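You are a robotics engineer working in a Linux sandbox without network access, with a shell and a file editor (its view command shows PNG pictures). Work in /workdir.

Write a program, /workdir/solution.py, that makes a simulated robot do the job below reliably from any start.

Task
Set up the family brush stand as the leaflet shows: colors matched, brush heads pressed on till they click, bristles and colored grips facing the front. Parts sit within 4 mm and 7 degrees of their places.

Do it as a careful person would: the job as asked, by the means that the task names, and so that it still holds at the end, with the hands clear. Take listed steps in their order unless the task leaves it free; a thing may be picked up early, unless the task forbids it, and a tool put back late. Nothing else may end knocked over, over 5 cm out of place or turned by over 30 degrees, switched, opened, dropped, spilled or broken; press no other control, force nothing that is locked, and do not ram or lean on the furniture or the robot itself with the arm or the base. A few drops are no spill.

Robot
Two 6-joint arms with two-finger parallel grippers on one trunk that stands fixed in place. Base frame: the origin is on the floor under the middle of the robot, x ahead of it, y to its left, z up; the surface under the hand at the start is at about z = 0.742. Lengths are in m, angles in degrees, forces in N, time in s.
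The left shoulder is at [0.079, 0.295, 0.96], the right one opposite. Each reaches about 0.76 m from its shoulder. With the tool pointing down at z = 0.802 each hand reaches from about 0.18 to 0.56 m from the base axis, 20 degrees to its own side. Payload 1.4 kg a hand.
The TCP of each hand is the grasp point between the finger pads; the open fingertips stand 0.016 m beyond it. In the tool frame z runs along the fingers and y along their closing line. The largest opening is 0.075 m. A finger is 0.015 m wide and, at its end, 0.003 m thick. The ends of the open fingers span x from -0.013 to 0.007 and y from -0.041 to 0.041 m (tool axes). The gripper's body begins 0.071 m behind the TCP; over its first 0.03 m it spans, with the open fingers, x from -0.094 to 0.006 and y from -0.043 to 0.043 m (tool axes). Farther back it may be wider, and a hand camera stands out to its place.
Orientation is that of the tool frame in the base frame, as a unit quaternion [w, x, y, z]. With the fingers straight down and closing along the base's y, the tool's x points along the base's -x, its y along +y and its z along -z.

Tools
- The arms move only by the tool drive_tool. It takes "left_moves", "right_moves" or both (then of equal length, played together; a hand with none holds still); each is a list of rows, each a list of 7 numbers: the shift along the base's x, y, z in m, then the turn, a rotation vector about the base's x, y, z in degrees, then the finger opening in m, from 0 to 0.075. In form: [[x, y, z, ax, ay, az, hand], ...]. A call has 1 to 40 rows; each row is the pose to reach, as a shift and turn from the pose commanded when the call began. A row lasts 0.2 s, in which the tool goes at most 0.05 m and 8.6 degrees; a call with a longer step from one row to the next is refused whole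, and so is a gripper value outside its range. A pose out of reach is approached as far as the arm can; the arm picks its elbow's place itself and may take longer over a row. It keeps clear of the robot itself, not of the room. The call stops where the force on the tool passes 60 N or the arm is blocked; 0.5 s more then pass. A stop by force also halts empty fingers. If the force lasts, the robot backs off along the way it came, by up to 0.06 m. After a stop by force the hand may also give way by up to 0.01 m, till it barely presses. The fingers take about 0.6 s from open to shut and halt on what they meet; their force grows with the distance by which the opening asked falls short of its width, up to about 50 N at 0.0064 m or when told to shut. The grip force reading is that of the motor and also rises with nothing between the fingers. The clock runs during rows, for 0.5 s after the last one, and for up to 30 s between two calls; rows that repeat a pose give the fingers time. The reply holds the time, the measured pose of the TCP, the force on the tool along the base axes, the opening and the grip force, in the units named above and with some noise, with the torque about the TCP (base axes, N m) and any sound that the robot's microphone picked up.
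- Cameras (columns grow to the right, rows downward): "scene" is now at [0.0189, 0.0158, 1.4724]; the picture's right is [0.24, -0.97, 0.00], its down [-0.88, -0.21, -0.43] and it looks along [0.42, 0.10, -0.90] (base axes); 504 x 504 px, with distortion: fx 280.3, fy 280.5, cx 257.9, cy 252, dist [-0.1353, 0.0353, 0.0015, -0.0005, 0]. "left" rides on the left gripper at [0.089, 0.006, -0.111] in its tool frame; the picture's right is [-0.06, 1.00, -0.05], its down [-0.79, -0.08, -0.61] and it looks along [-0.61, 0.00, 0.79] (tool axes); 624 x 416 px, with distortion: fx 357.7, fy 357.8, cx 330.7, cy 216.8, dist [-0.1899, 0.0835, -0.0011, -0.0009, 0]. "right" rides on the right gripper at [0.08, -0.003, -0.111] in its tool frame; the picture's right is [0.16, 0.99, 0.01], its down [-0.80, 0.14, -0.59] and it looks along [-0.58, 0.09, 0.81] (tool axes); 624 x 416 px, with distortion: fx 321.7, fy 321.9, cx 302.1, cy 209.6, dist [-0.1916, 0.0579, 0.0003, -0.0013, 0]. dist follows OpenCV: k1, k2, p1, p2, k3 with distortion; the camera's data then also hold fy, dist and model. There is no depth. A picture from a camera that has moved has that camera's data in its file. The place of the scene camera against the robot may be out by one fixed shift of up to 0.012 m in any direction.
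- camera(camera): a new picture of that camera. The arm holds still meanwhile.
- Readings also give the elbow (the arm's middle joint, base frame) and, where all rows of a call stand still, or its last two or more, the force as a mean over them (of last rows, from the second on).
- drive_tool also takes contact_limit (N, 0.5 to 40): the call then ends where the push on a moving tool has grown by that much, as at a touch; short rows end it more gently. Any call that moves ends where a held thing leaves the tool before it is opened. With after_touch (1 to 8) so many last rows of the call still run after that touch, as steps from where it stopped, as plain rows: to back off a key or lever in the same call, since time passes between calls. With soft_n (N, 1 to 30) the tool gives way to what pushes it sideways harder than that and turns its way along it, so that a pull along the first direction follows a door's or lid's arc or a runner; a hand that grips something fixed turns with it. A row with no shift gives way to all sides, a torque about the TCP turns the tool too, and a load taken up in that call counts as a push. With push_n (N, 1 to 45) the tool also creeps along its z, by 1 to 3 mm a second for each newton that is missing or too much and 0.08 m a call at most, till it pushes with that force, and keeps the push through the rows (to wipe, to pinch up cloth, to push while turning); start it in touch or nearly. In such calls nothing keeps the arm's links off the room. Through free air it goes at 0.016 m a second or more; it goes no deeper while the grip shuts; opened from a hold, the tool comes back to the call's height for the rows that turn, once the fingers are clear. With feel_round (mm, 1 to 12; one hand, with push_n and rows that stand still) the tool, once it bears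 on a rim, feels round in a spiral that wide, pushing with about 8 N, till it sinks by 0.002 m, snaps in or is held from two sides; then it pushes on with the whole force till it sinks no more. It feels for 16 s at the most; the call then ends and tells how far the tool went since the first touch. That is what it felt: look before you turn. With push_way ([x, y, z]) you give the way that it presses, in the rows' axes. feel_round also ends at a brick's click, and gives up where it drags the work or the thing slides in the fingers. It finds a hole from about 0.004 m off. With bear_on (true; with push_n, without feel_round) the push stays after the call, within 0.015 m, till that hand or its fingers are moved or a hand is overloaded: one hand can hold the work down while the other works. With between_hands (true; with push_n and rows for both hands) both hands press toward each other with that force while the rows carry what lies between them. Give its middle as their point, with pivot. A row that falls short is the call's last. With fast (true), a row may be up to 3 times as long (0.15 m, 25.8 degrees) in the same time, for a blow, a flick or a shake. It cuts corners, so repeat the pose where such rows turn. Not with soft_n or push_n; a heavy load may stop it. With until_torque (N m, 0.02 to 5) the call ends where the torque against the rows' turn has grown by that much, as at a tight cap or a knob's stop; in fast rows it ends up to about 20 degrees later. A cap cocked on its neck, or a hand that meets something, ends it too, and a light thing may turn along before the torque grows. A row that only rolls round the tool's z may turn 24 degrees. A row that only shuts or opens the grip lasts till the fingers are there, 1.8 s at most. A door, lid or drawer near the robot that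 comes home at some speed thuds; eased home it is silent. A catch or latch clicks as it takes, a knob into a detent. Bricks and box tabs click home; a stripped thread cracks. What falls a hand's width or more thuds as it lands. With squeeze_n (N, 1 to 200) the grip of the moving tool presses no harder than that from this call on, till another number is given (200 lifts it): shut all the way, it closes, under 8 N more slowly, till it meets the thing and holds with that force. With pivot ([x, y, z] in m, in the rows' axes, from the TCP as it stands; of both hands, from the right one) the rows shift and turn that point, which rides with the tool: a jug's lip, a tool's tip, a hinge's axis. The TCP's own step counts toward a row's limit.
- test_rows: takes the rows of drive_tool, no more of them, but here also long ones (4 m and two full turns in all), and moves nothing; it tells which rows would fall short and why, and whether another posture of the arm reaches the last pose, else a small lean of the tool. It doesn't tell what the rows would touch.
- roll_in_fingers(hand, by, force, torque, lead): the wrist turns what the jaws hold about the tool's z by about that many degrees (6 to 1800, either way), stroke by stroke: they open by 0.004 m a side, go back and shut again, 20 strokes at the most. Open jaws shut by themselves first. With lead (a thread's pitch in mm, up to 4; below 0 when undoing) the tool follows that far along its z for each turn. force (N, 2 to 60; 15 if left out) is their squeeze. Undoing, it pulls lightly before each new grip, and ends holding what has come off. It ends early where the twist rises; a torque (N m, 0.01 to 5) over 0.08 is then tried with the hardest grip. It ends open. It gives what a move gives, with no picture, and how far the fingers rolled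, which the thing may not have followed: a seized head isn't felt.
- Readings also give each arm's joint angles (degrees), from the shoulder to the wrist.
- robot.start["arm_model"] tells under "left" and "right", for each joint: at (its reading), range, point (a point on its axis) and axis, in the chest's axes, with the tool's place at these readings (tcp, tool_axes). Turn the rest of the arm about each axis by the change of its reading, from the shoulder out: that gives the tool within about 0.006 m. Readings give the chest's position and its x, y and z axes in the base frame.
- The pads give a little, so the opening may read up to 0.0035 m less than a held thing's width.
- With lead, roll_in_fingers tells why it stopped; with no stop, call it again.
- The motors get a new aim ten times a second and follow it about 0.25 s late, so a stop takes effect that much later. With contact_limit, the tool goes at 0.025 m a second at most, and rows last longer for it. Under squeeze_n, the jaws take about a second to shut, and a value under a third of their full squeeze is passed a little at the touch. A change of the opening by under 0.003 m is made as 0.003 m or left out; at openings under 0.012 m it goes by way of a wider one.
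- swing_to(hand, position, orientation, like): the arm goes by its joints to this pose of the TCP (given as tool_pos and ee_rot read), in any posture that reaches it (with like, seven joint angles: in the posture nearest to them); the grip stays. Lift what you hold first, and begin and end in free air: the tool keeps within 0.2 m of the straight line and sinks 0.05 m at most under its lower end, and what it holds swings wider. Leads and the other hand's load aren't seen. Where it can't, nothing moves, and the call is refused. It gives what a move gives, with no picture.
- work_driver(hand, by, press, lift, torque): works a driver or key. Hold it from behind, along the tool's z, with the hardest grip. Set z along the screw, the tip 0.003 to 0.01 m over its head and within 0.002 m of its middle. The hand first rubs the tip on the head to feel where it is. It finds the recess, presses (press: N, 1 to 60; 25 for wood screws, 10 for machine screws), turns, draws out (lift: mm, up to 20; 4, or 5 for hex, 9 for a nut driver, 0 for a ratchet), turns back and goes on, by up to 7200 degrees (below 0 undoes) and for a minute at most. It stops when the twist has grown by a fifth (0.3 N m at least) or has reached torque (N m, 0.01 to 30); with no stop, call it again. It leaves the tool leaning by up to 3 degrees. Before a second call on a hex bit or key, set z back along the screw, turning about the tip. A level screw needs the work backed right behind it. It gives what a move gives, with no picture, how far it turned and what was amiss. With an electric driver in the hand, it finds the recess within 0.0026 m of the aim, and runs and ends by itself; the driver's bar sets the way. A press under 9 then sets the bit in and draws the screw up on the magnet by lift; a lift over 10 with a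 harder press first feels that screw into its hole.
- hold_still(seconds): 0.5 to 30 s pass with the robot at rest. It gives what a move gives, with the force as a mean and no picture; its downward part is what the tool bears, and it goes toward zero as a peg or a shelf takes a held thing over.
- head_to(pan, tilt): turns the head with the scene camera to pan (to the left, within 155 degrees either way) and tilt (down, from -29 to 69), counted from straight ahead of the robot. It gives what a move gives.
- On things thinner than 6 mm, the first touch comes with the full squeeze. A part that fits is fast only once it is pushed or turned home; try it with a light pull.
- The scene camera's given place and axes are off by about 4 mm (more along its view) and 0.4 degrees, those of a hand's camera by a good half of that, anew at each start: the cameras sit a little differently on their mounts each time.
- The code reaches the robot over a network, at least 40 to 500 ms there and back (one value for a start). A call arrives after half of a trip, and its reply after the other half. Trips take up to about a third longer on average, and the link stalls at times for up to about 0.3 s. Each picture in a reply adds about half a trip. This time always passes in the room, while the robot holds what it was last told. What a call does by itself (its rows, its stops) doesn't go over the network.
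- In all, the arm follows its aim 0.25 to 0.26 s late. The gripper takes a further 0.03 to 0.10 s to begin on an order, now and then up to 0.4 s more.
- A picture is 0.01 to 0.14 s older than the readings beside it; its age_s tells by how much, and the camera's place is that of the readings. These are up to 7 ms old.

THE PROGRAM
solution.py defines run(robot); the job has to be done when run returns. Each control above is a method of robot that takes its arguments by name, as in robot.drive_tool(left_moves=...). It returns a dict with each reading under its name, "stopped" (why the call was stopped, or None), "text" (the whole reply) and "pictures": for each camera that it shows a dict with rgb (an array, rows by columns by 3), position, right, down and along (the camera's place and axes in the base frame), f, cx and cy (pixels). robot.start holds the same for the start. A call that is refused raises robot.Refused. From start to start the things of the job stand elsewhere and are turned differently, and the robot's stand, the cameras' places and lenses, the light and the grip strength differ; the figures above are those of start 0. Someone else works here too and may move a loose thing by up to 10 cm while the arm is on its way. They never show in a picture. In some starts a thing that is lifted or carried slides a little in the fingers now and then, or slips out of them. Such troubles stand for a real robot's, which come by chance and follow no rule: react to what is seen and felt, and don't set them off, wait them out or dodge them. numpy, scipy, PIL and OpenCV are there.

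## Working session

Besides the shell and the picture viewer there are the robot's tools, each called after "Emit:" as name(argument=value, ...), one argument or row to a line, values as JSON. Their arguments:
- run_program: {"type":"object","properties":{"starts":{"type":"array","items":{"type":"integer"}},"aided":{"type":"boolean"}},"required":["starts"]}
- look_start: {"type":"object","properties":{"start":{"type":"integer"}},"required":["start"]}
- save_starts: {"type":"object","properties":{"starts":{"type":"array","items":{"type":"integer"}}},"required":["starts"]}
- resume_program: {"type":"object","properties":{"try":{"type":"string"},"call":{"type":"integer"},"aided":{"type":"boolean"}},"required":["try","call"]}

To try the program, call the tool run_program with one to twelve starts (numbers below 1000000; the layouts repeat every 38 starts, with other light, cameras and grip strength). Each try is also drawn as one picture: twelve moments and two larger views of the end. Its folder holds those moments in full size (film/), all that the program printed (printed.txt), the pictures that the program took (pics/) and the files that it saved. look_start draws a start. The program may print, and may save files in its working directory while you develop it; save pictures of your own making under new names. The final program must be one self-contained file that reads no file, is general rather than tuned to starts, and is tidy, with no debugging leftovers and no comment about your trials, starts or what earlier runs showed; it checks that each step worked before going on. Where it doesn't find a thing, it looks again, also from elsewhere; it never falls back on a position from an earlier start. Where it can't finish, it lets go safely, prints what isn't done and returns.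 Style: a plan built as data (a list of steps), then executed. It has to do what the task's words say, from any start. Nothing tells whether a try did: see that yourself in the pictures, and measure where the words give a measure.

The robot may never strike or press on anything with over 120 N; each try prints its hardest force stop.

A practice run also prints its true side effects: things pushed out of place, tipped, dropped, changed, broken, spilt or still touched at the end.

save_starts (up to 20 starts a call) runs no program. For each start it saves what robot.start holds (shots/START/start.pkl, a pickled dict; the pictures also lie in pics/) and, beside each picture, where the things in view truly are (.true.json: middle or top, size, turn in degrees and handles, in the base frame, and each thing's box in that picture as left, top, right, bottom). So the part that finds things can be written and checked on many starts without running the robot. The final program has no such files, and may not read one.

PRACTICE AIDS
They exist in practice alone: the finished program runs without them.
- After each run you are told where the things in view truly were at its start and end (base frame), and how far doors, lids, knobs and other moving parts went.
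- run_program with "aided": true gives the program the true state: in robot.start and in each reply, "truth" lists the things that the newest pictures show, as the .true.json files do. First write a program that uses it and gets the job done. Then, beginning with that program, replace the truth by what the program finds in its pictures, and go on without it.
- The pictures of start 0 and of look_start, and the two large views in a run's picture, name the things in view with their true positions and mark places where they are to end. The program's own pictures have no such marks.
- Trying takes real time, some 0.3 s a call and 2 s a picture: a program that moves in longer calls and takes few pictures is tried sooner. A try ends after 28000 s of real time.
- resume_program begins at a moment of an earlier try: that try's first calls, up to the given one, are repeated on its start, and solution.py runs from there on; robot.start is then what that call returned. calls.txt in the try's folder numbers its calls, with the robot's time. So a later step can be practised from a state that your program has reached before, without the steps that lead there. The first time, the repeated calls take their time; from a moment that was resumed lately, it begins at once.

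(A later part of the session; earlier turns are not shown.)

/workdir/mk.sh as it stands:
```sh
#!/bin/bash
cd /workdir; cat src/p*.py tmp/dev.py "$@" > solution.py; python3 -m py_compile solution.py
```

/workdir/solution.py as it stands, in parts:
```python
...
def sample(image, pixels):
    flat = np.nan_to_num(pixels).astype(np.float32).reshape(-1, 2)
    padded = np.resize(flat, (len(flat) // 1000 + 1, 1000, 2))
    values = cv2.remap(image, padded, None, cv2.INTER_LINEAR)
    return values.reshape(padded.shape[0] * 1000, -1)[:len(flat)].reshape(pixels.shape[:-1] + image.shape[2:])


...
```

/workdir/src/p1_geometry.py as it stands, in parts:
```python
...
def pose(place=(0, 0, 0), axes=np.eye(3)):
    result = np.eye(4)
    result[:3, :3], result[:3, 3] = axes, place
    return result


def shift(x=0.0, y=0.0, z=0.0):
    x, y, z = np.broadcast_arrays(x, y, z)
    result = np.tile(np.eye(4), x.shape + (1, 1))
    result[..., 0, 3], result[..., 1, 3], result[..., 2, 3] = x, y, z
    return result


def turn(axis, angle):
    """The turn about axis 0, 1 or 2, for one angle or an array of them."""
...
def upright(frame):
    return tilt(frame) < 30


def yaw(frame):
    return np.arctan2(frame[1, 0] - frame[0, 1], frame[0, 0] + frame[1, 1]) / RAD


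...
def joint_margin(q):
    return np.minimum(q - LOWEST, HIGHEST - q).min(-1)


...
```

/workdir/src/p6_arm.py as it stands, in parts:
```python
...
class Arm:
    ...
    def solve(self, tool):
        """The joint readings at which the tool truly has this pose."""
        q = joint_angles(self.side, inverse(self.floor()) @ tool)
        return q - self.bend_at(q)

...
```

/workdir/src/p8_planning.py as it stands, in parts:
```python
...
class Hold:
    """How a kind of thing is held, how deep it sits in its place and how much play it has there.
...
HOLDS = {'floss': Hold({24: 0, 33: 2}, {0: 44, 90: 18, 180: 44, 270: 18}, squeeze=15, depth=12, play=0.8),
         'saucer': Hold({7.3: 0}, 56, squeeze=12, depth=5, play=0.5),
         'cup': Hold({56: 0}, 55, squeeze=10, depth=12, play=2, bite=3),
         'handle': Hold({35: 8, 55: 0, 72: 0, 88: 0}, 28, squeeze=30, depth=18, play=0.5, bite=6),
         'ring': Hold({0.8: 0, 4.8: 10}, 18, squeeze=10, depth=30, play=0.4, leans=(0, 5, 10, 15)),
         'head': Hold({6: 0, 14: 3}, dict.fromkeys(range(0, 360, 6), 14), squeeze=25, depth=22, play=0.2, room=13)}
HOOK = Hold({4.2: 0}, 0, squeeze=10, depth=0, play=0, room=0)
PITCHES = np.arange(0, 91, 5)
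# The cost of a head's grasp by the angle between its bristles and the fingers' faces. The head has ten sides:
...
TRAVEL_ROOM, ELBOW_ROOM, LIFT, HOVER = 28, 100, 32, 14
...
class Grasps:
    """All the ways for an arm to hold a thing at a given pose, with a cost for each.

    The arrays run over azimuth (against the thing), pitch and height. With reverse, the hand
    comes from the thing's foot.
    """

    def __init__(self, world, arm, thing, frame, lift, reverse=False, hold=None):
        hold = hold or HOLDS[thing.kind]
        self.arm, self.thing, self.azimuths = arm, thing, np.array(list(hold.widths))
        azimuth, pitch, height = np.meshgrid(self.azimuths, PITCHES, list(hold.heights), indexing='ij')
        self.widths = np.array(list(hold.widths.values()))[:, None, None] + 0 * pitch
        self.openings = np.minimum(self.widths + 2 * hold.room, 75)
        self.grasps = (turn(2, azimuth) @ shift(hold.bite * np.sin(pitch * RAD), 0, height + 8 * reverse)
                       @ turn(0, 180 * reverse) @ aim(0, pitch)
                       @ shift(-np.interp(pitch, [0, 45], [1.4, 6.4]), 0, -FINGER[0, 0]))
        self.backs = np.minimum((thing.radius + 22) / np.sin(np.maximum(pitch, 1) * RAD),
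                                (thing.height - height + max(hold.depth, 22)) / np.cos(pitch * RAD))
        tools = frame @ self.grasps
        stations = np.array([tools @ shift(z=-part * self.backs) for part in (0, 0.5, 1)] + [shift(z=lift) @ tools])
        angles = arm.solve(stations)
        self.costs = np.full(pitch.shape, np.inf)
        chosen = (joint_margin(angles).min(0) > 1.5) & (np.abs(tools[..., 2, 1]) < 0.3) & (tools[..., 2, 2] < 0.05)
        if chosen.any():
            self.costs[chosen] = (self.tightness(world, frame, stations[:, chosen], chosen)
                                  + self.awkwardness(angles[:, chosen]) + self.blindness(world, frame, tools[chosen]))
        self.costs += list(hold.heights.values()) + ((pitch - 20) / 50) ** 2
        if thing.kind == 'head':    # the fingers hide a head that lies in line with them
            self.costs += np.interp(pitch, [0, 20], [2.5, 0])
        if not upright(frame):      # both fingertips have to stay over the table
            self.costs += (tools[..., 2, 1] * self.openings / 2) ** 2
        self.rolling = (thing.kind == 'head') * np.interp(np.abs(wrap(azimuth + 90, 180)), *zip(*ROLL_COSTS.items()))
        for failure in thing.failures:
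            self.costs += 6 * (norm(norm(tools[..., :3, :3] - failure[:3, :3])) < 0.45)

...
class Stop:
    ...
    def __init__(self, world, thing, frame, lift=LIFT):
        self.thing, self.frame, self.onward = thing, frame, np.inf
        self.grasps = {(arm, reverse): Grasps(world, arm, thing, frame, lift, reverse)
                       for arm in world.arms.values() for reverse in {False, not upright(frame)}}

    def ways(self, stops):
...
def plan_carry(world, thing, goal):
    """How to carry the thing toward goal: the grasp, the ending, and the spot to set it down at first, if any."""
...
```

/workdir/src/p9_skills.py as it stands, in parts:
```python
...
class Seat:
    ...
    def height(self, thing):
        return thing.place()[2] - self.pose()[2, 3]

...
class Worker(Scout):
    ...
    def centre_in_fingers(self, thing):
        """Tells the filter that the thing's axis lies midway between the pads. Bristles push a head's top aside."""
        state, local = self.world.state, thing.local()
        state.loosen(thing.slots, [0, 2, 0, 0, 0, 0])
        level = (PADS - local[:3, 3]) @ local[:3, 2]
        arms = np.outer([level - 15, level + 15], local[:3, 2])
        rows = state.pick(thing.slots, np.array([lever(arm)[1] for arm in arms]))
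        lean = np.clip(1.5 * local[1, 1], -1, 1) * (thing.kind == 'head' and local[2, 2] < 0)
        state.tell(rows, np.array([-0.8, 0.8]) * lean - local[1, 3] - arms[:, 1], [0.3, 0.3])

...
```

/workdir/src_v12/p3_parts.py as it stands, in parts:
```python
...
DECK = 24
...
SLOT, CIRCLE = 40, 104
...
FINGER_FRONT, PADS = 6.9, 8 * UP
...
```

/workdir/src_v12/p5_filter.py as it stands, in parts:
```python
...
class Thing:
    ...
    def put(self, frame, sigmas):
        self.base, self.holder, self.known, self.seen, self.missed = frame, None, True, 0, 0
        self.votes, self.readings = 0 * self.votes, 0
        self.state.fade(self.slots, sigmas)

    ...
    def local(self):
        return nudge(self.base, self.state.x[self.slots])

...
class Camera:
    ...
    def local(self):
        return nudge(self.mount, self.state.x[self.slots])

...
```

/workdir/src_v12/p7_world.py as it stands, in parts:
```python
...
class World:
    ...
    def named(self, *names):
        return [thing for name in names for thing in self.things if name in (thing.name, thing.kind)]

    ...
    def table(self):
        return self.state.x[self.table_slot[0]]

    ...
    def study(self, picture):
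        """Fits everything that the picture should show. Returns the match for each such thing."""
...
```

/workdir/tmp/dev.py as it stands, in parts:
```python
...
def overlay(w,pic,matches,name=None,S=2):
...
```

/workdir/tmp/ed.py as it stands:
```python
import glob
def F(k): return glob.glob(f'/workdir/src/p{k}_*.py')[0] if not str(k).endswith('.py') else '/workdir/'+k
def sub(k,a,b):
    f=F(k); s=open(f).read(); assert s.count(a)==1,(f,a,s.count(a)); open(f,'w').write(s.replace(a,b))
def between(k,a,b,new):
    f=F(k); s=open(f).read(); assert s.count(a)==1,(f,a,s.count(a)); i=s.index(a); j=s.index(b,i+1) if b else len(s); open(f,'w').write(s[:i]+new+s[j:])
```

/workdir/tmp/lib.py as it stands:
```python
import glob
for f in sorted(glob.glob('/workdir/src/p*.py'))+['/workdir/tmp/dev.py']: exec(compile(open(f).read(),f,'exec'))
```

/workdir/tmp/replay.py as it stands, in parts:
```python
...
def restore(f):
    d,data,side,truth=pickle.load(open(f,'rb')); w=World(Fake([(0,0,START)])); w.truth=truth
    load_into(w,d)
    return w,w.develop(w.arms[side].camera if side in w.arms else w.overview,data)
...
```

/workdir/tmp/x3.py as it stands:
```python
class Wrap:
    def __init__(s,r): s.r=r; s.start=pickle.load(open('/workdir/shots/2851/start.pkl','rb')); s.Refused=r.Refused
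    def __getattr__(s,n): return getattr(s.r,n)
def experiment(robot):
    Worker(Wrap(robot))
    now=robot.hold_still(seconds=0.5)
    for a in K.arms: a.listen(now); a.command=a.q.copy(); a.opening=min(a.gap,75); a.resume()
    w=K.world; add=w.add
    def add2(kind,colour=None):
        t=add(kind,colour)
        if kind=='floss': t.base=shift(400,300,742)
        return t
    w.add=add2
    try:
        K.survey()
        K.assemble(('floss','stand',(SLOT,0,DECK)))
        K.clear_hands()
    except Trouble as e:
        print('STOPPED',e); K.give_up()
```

View /workdir/runs/069_start2851/film.png

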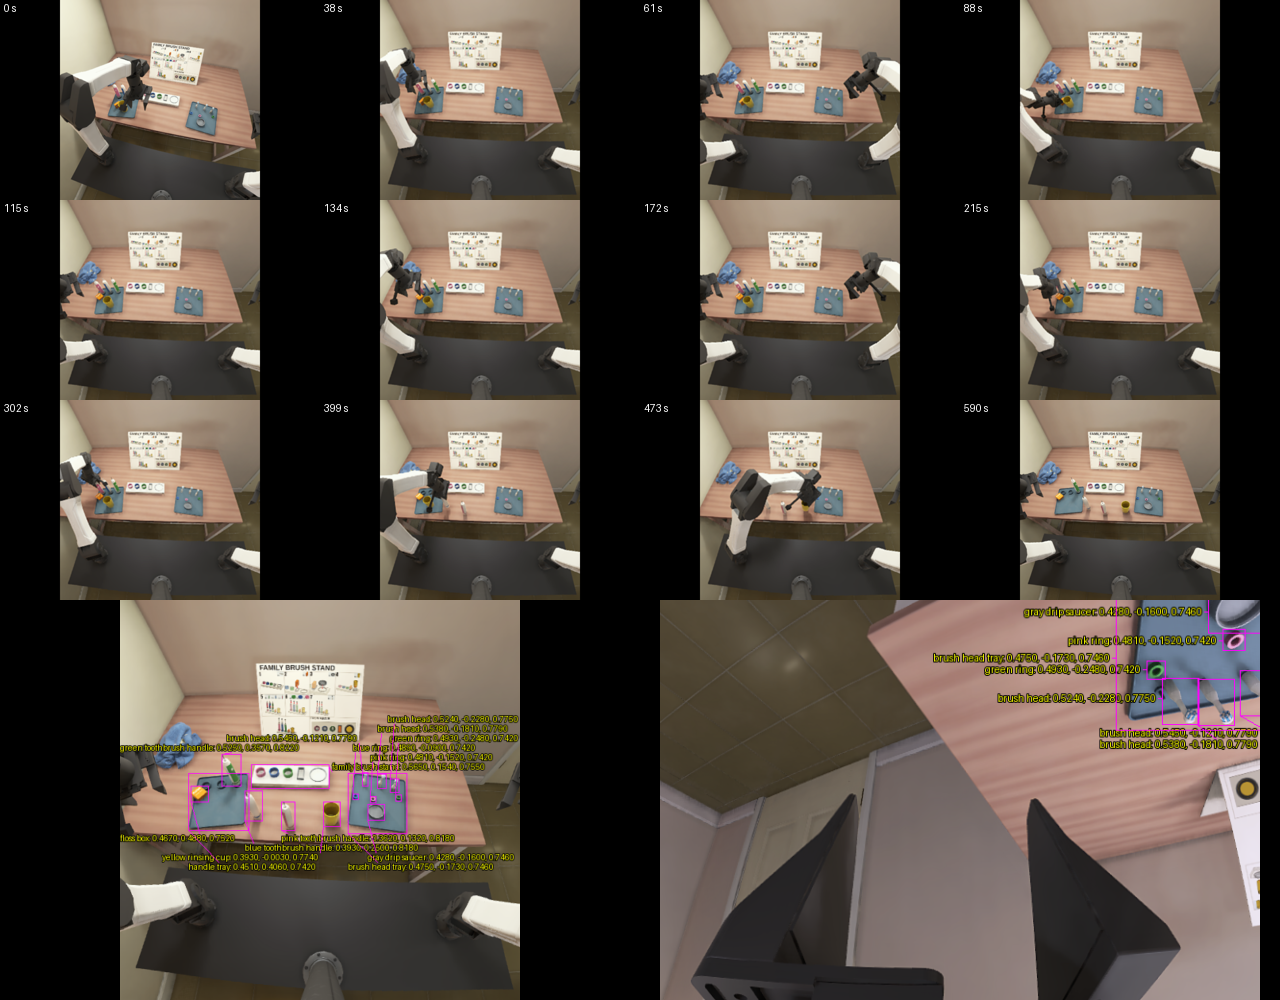

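```bash
cd /workdir/tmp && ls ../runs/069_start2851 | tail -8; cat > z11.py <<'EOF'
from replay import *
w,p=restore('/workdir/runs/069_start2851/s127.pkl'); t=w.named('floss')[0]; goal=w.named('stand')[0].pose()@shift(SLOT,0,DECK)
ms=w.study(p); overlay(w,p,ms,'/workdir/tmp/v1')
print(t.pose(), w.table(), t.height, t.radius)
np.set_printoptions(precision=1)
a=w.arms['left']
for rot in (0,90,180,270):
    F=t.pose()@shift(z=t.height/2)@turn(0,rot)@shift(z=-t.height/2)
    for rev in (False,):
        g=Grasps(w,a,t,F,LIFT,rev); tools=F@g.grasps
        print(rot,rev); print(g.costs.min(2)); print('y z',tools[:,0,0,2,1]); print(joint_margin(a.solve(tools))[:,:,0][[0,2]])
EOF
python3 z11.py; grep -n "floss" ../src/p3_parts.py; grep -n "def lying" -A10 ../src/p*.py
```

```text
s124.pkl
s127.pkl
s129.pkl
s131.pkl
s133.pkl
s135.pkl
s137.pkl
solution.py
[[ -0.02  -0.86   0.51 455.24]
 [  0.15   0.51   0.85 469.03]
 [ -0.99   0.1    0.11 754.41]
 [  0.     0.     0.     1.  ]] 739.8269712609629 46.0 22.0
0 False
[[inf inf inf inf inf inf inf inf inf inf inf inf inf inf inf inf inf inf inf]
 [inf inf inf inf inf inf inf inf inf inf inf inf inf inf inf inf inf inf inf]
 [inf inf inf inf inf inf inf inf inf inf inf inf inf inf inf inf inf inf inf]
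 [inf inf inf inf inf inf inf inf inf inf inf inf inf inf inf inf inf inf inf]]
y z [ 0.1  1.  -0.1 -1. ]
[[ -52.7  -49.1  -45.6  -42.1  -38.6  -35.2  -31.8  -28.4  -25.1  -21.8  -18.6  -15.3  -14.8  -14.8  -14.8   -4.3   16.9   26.8   35.3]
 [ -59.8  -63.5  -67.3  -71.   -74.7  -78.4  -82.   -85.6  -89.2  -92.7  -96.2  -99.6 -102.9 -106.2 -109.4 -112.6 -115.7 -118.8 -121.8]]
90 False
[[ inf  inf  inf  inf  inf  inf  inf  inf  inf  inf  inf  inf  inf  inf  inf  inf 18.  17.5 16.2]
 [ inf  inf  inf  inf  inf  inf  inf  inf  inf  inf  inf  inf  inf  inf  inf  inf  inf  inf  inf]
 [ inf  inf  inf  inf  inf  inf  inf  inf  inf  inf  inf  inf  inf  inf  inf  inf  inf  inf  inf]
 [ inf  inf  inf  inf  inf  inf  inf  inf  inf  inf  inf  inf  inf  inf  inf  inf  inf  inf  inf]]
y z [ 0.1  1.  -0.1 -1. ]
[[ -61.8  -57.2  -52.5  -47.8  -43.2  -38.7  -34.2  -29.9  -25.7  -21.7  -17.8  -14.8  -14.8  -14.8   -5.    14.4   23.1   30.5   37.1]
 [ -68.9  -73.2  -77.3  -81.3  -85.1  -88.6  -92.   -95.3  -98.3 -101.2 -104.  -106.5 -109.  -111.3 -113.5 -115.6 -117.5 -119.4 -121.2]]
180 False
[[inf inf inf inf inf inf inf inf inf inf inf inf inf inf inf inf inf inf inf]
 [inf inf inf inf inf inf inf inf inf inf inf inf inf inf inf inf inf inf inf]
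 [inf inf inf inf inf inf inf inf inf inf inf inf inf inf inf inf inf inf inf]
 [inf inf inf inf inf inf inf inf inf inf inf inf inf inf inf inf inf inf inf]]
y z [-0.1  1.   0.1 -1. ]
[[ -46.8  -53.   -59.9  -57.2  -50.1  -43.6  -37.8  -32.9  -28.9  -25.8  -23.5  -21.8  -20.7  -20.   -19.7  -19.7  -20.   -20.6  -21.3]
 [ -36.5  -45.2  -52.3  -57.8  -61.9  -64.8  -66.7  -67.8  -68.   -67.4  -65.8  -62.5  -50.5  -53.5  -56.4  -59.4  -62.4  -65.4 -116.1]]
270 False
[[ inf  inf  inf  inf  inf  inf  inf  inf  inf  inf 23.3 17.7 17.  17.  17.2 17.8 19.9  inf  inf]
 [ inf  inf  inf  inf  inf  inf  inf  inf  inf  inf  inf  inf  inf  inf  inf  inf  inf  inf  inf]
 [ inf  inf  inf  inf  inf  inf  inf  inf  inf  inf  inf  inf  inf  inf  inf  inf  inf  inf  inf]
 [ inf  inf  inf  inf  inf  inf  inf  inf  inf  inf  inf  inf  inf  inf  inf  inf  inf  inf  inf]]
y z [-0.1  1.   0.1 -1. ]
[[ -22.6   -7.4    1.2    6.2    9.1   10.7   11.6   11.9   11.7   11.3   10.5    9.5    8.3    6.9    5.4    3.6    1.7   -0.4   -2.6]
 [  13.6   -2.6  -33.5  -54.8  -65.6  -70.6  -72.5  -72.4  -70.8  -67.3  -56.3  -57.9  -59.4  -60.8  -62.1  -63.5  -64.8 -118.4 -116.9]]
13:SYMMETRY = {'stand': 360, 'leaflet': 360, 'tray': 180, 'floss': 180, 'head': 360, 'handle': 360}
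61:    height, lean = {'floss': (9, 90), 'cup': (25, 86), 'head': (7, 90)}.get(thing.kind, (thing.radius, 90))
../src/p3_parts.py:59:def lying(thing):
../src/p3_parts.py-60-    """The pose of a part that has fallen over, against the point under its middle."""
../src/p3_parts.py-61-    height, lean = {'floss': (9, 90), 'cup': (25, 86), 'head': (7, 90)}.get(thing.kind, (thing.radius, 90))
../src/p3_parts.py-62-    return shift(z=height) @ turn(1, lean) @ shift(z=-thing.height / 2)
../src/p3_parts.py-63-
../src/p3_parts.py-64-
../src/p3_parts.py-65-def fittings(kind):
../src/p3_parts.py-66-    """The collars or pegs on the tray that brings the handles or heads."""
../src/p3_parts.py-67-    places = [shift(x, 65, TRAY_FLOOR) for x in (-60, 0, 60)]
../src/p3_parts.py-68-    if kind == 'handle':
../src/p3_parts.py-69-        return [Solid([(14.8, 0), (17.6, 0), (17.6, 12), (14.8, 12)], at=at) for at in places]
--
../src/p8_planning.py:283:def lying_poses(world, thing):
../src/p8_planning.py-284-    """Free poses to lay a fallen thing down in, so that it can be taken from another side."""
../src/p8_planning.py-285-    poses, balls = [], thing_balls(thing, np.eye(4))
../src/p8_planning.py-286-    for place in [] if upright(thing.pose()) else free_spots(world, thing):
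../src/p8_planning.py-287-        for frame in pose(place) @ turn(2, np.arange(0, 360, 45)) @ lying(thing):
../src/p8_planning.py-288-            points = carry(frame, balls[:, :3])
../src/p8_planning.py-289-            if (not np.ptp(world.support(points)) and inland(world, points).min() > 15
../src/p8_planning.py-290-                    and clearance(world, frame, balls, 0, thing, place[2] + 5.5) > 8):
../src/p8_planning.py-291-                poses.append(frame)
../src/p8_planning.py-292-    return poses[::len(poses) // 60 + 1]
../src/p8_planning.py-293-
```

View /workdir/tmp/v1.jpg

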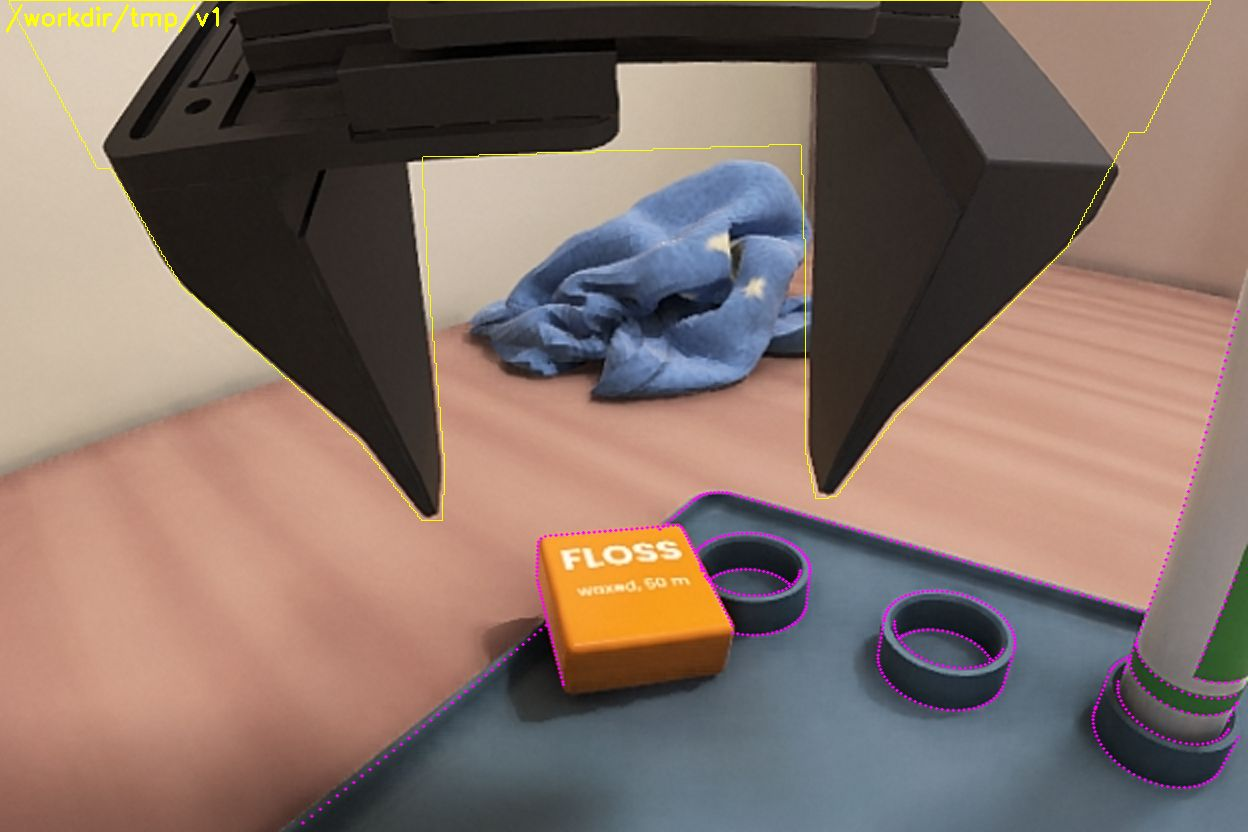

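```bash
cd /workdir && cat > tmp/e.py <<'EOF'
from ed import *
sub('8','''PITCHES = np''','''ENDWISE = Hold({23: 0}, dict.fromkeys(range(0, 360, 90), 46), squeeze=15, depth=12, play=0.8)
PITCHES = np''')
sub('8','''    The arrays run over azimuth (against the thing), pitch and height. With reverse, the hand
    comes from the thing's foot.
''','''    The arrays run over azimuth (against the thing), pitch and height. With a roll of 180, the hand
    comes from the thing's foot; with 90 or 270 it takes a floss box by its top and its foot.
''')
sub('8','''lift, reverse=False, hold=None):
        hold = hold or HOLDS[thing.kind]
''','''lift, roll=0, hold=None):
        hold = hold or (ENDWISE if roll % 180 else HOLDS[thing.kind])
''')
sub('8',"height + 8 * reverse)","height + 8 * (roll == 180))")
sub('8',"turn(0, 180 * reverse)","turn(0, roll)")
sub('8','''        self.grasps = {(arm, reverse): Grasps(world, arm, thing, frame, lift, reverse)
                       for arm in world.arms.values() for reverse in {False, not upright(frame)}}
''','''        rolls = [0] if upright(frame) else range(0, 360, 90 if thing.kind == 'floss' else 180)
        self.grasps = {(arm, roll): Grasps(world, arm, thing, frame, lift, roll)
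                       for arm in world.arms.values() for roll in rolls}
''')
sub('9','''        level = (PADS - local[:3, 3]) @ local[:3, 2]
        arms = np.outer([level - 15, level + 15], local[:3, 2])
''','''        level, endwise = (PADS - local[:3, 3]) @ local[:3, 2], abs(local[1, 2]) > 0.7
        arms = np.outer([thing.height / 2] * 2 if endwise else [level - 15, level + 15], local[:3, 2])
''')
EOF
cd tmp && python3 e.py && cat > z12.py <<'EOF'
from replay import *
for sn in ('s041','s069','s100','s127'):
    w,p=restore(f'/workdir/runs/069_start2851/{sn}.pkl'); t=w.named('floss')[0]; goal=w.named('stand')[0].pose()@shift(SLOT,0,DECK)
    for k in range(4):
        t0=time.time()
        try: g,e,s=plan_carry(w,t,goal)
        except HemmedIn as x: print(sn,x,time.time()-t0); break
        print(sn,g.arm.side,g.width,(t.pose()@g.tool)[:3,2],g.back,yaw(e),s if s is None else (s[:3,3],s[:3,2]),time.time()-t0)
        if s is None: break
        t.put(s@e,[1]*6)
EOF
python3 z12.py; cd ..; awk 'length>120{print FILENAME": "FNR}' src/*.py
```

```text
s041 left 46 [ 0.64 -0.3  -0.71] 57.43792073062026 0.0 (array([440.  ,  47.  , 748.62]), array([0., 1., 0.])) 23.254652500152588
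s041 left 44 [-0.   -0.64 -0.77] 57.43792073062026 0.0 None 0.3250274658203125
s069 left 46 [ 0.41 -0.13 -0.9 ] 51.96152422706631 0.0 (array([455.  , -28.  , 748.73]), array([0., 1., 0.])) 21.122665882110596
s069 left 44 [-0.   -0.64 -0.77] 57.43792073062026 0.0 None 0.38687849044799805
s100 left 46 [ 0.2   0.01 -0.98] 46.58742811845374 0.0 (array([455.  , -28.  , 748.79]), array([0., 1., 0.])) 24.73415756225586
s100 left 44 [-0.   -0.64 -0.77] 57.43792073062026 0.0 None 0.40007877349853516
s127 left 46 [ 0.2   0.01 -0.98] 46.58742811845374 0.0 (array([410.  , 332.  , 752.84]), array([0., 1., 0.])) 18.0032856464386
s127 left 44 [-0.   -0.5  -0.87] 50.80682368868707 0.0 (array([440.  , 445.  , 743.84]), array([0., 0., 1.])) 10.044623613357544
s127 left 18 [ 0.    0.42 -0.91] 48.54862843434964 0.0 None 0.179429292678833
```

```bash
cd /workdir && ./mk.sh tmp/x3.py
```

```text
(no output)
```

Emit:
resume_program(
  try="066_start2851",
  call=49,
  aided=true,
)

```text
start 2851: the program ran to its end; ended at 379 s after 121 calls; force stops 0; side effects: none; picture: runs/070_start2851/film.png
truly, at the start (base frame, m): family brush stand middle [0.565, 0.154, 0.755], turned -89.0 degrees; pink toothbrush handle middle [0.506, 0.475, 0.822], turned -59.0 degrees; pink ring middle [0.481, -0.152, 0.742], turned -152.0 degrees; blue toothbrush handle middle [0.515, 0.416, 0.822], turned -123.0 degrees; blue ring middle [0.489, -0.09, 0.742], turned -52.0 degrees; green ring middle [0.493, -0.248, 0.742], turned -63.0 degrees; floss box middle [0.421, 0.442, 0.761], turned -123.0 degrees; gray drip saucer middle [0.428, -0.16, 0.746], turned 7.0 degrees; yellow rinsing cup middle [0.408, 0.385, 0.778], turned 22.0 degrees; brush head middle [0.545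, -0.121, 0.779], turned -97.0 degrees; brush head middle [0.538, -0.181, 0.779], turned -64.0 degrees; brush head middle [0.524, -0.228, 0.775], turned -109.0 degrees; handle tray middle [0.451, 0.406, 0.742], turned -81.0 degrees; brush head tray middle [0.475, -0.173, 0.746], turned -97.0 degrees
truly, at the end (base frame, m): family brush stand middle [0.565, 0.154, 0.755], turned -89.0 degrees; pink toothbrush handle middle [0.506, 0.475, 0.822], turned -59.0 degrees; pink ring middle [0.481, -0.152, 0.742], turned -152.0 degrees; blue toothbrush handle middle [0.515, 0.416, 0.822], turned -123.0 degrees; blue ring middle [0.489, -0.09, 0.742], turned -52.0 degrees; green toothbrush handle middle [0.525, 0.357, 0.822], turned -24.0 degrees; green ring middle [0.493, -0.248, 0.742], turned -63.0 degrees; floss box middle [0.566, 0.114, 0.781], turned 92.0 degrees; gray drip saucer middle [0.428, -0.16, 0.746], turned 7.0 degrees; yellow rinsing cup middle [0.408, 0.385, 0.778], turned 22.0 degrees; brush head middle [0.545, -0.121, 0.779], turned -97.0 degrees; brush head middle [0.538, -0.181, 0.779], turned -64.0 degrees; brush head middle [0.524, -0.228, 0.775], turned -109.0 degrees; handle tray middle [0.451, 0.406, 0.742], turned -81.0 degrees; brush head tray middle [0.475, -0.173, 0.746], turned -97.0 degrees
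```

```bash
cd /workdir && grep -v "^    [0-9]" runs/070_start2851/out.txt | cut -c1-160 | tail -22; cat src/p*.py > solution.py && cp solution.py tmp/final_b.py && python3 -m py_compile solution.py && (python3 -m pyflakes solution.py 2>/dev/null; awk 'length>120{print FNR}' solution.py); python3 - <<'EOF'
import re,random
s=open('/workdir/solution.py').read()
for n in set(re.findall(r'def (\w+)|^([A-Z_]+) =',s,re.M)):
    n=n[0] or n[1]
    if len(re.findall(r'\b'+n+r'\b',s))<2: print('unused',n)
print(random.SystemRandom().sample(range(5000,100000),10))
EOF
```

```text
   found 24 head 1.72 [525.7 -230.1 746.4] [0.3 -1.6 8.2 -1.0]
   found 24 head 1.66 [543.6 -180.5 746.8] [4.2 -0.2 4.6 -4.0]
SURVEY 28 leaflet0- stand5[1.0 -0.8 6.2 0.0] tray3[1.0 -1.6 6.2 0.3] tray3[1.1 -0.8 6.2 0.3] cup5[0.5 -0.7 6.1 0.0] floss5[0.2 0.5 6.1 -35.1] saucer3[0.1 -1.2 5
  inspect floss doubt 0.4
 grasp 31 floss left pitch 90 z 23 q [-33.8 38.4 112.7 2.0 54.9 -61.1] doubt 0.3
    wide cup 1.56,2->1.91 [-0.7 0.4 0.4 -0.4 -0.2 0.2]
   gap 45.2 in hand [-0.4 0.7 -0.1 -1.3 0.0 2.1]
 stand_on 44 floss [440.0 47.0 749.0]
    wide floss 1.64,3->1.90 [-0.3 -0.3 0.1 -0.8 0.1 0.1]
  inspect floss doubt 0.3
 grasp 61 floss left pitch 50 z 39 q [12.1 50.7 108.0 10.0 53.0 105.2] doubt 0.3
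   gap 43.7 in hand [-1.4 0.2 1.8 0.3 -2.3 -0.6]
   ## stopped 77 stopped in row 9 (left hand): the held thing left the tool; the commanded pose is now the measured one
TROUBLE 78 the left arm was stopped in row 9 (left hand): the held thing left the tool; the commanded pose is now the measured one ['work_on', 'advance', 'lift'
   found 85 floss 2.50 [437.2 50.2 758.4] [-6.9 2.1 16.5 -1.4]
  inspect floss doubt 0.7
 grasp 91 floss left pitch 55 z 47 q [12.2 49.2 107.0 14.1 57.4 104.0] doubt 0.4
   gap 43.6 in hand [0.3 -0.0 1.6 -0.4 0.2 0.9]
 insert 103 floss ending 0,0
    wide saucer 1.32,1->1.62 [-0.8 0.5 3.0 -0.2 1.9 -0.0]
    wide floss 2.21,2->2.44 [0.0 -0.9 -0.4 0.8 -0.1 -0.2]
DONE 119 371s floss est[-0.2 -0.3 -0.0 0.0 -0.0 2.2] true[0.3 -0.0 0.0 -179.0] tilt 0,0
unused __len__
[45487, 86025, 59231, 52368, 63179, 81371, 97615, 38269, 54099, 80922]
```

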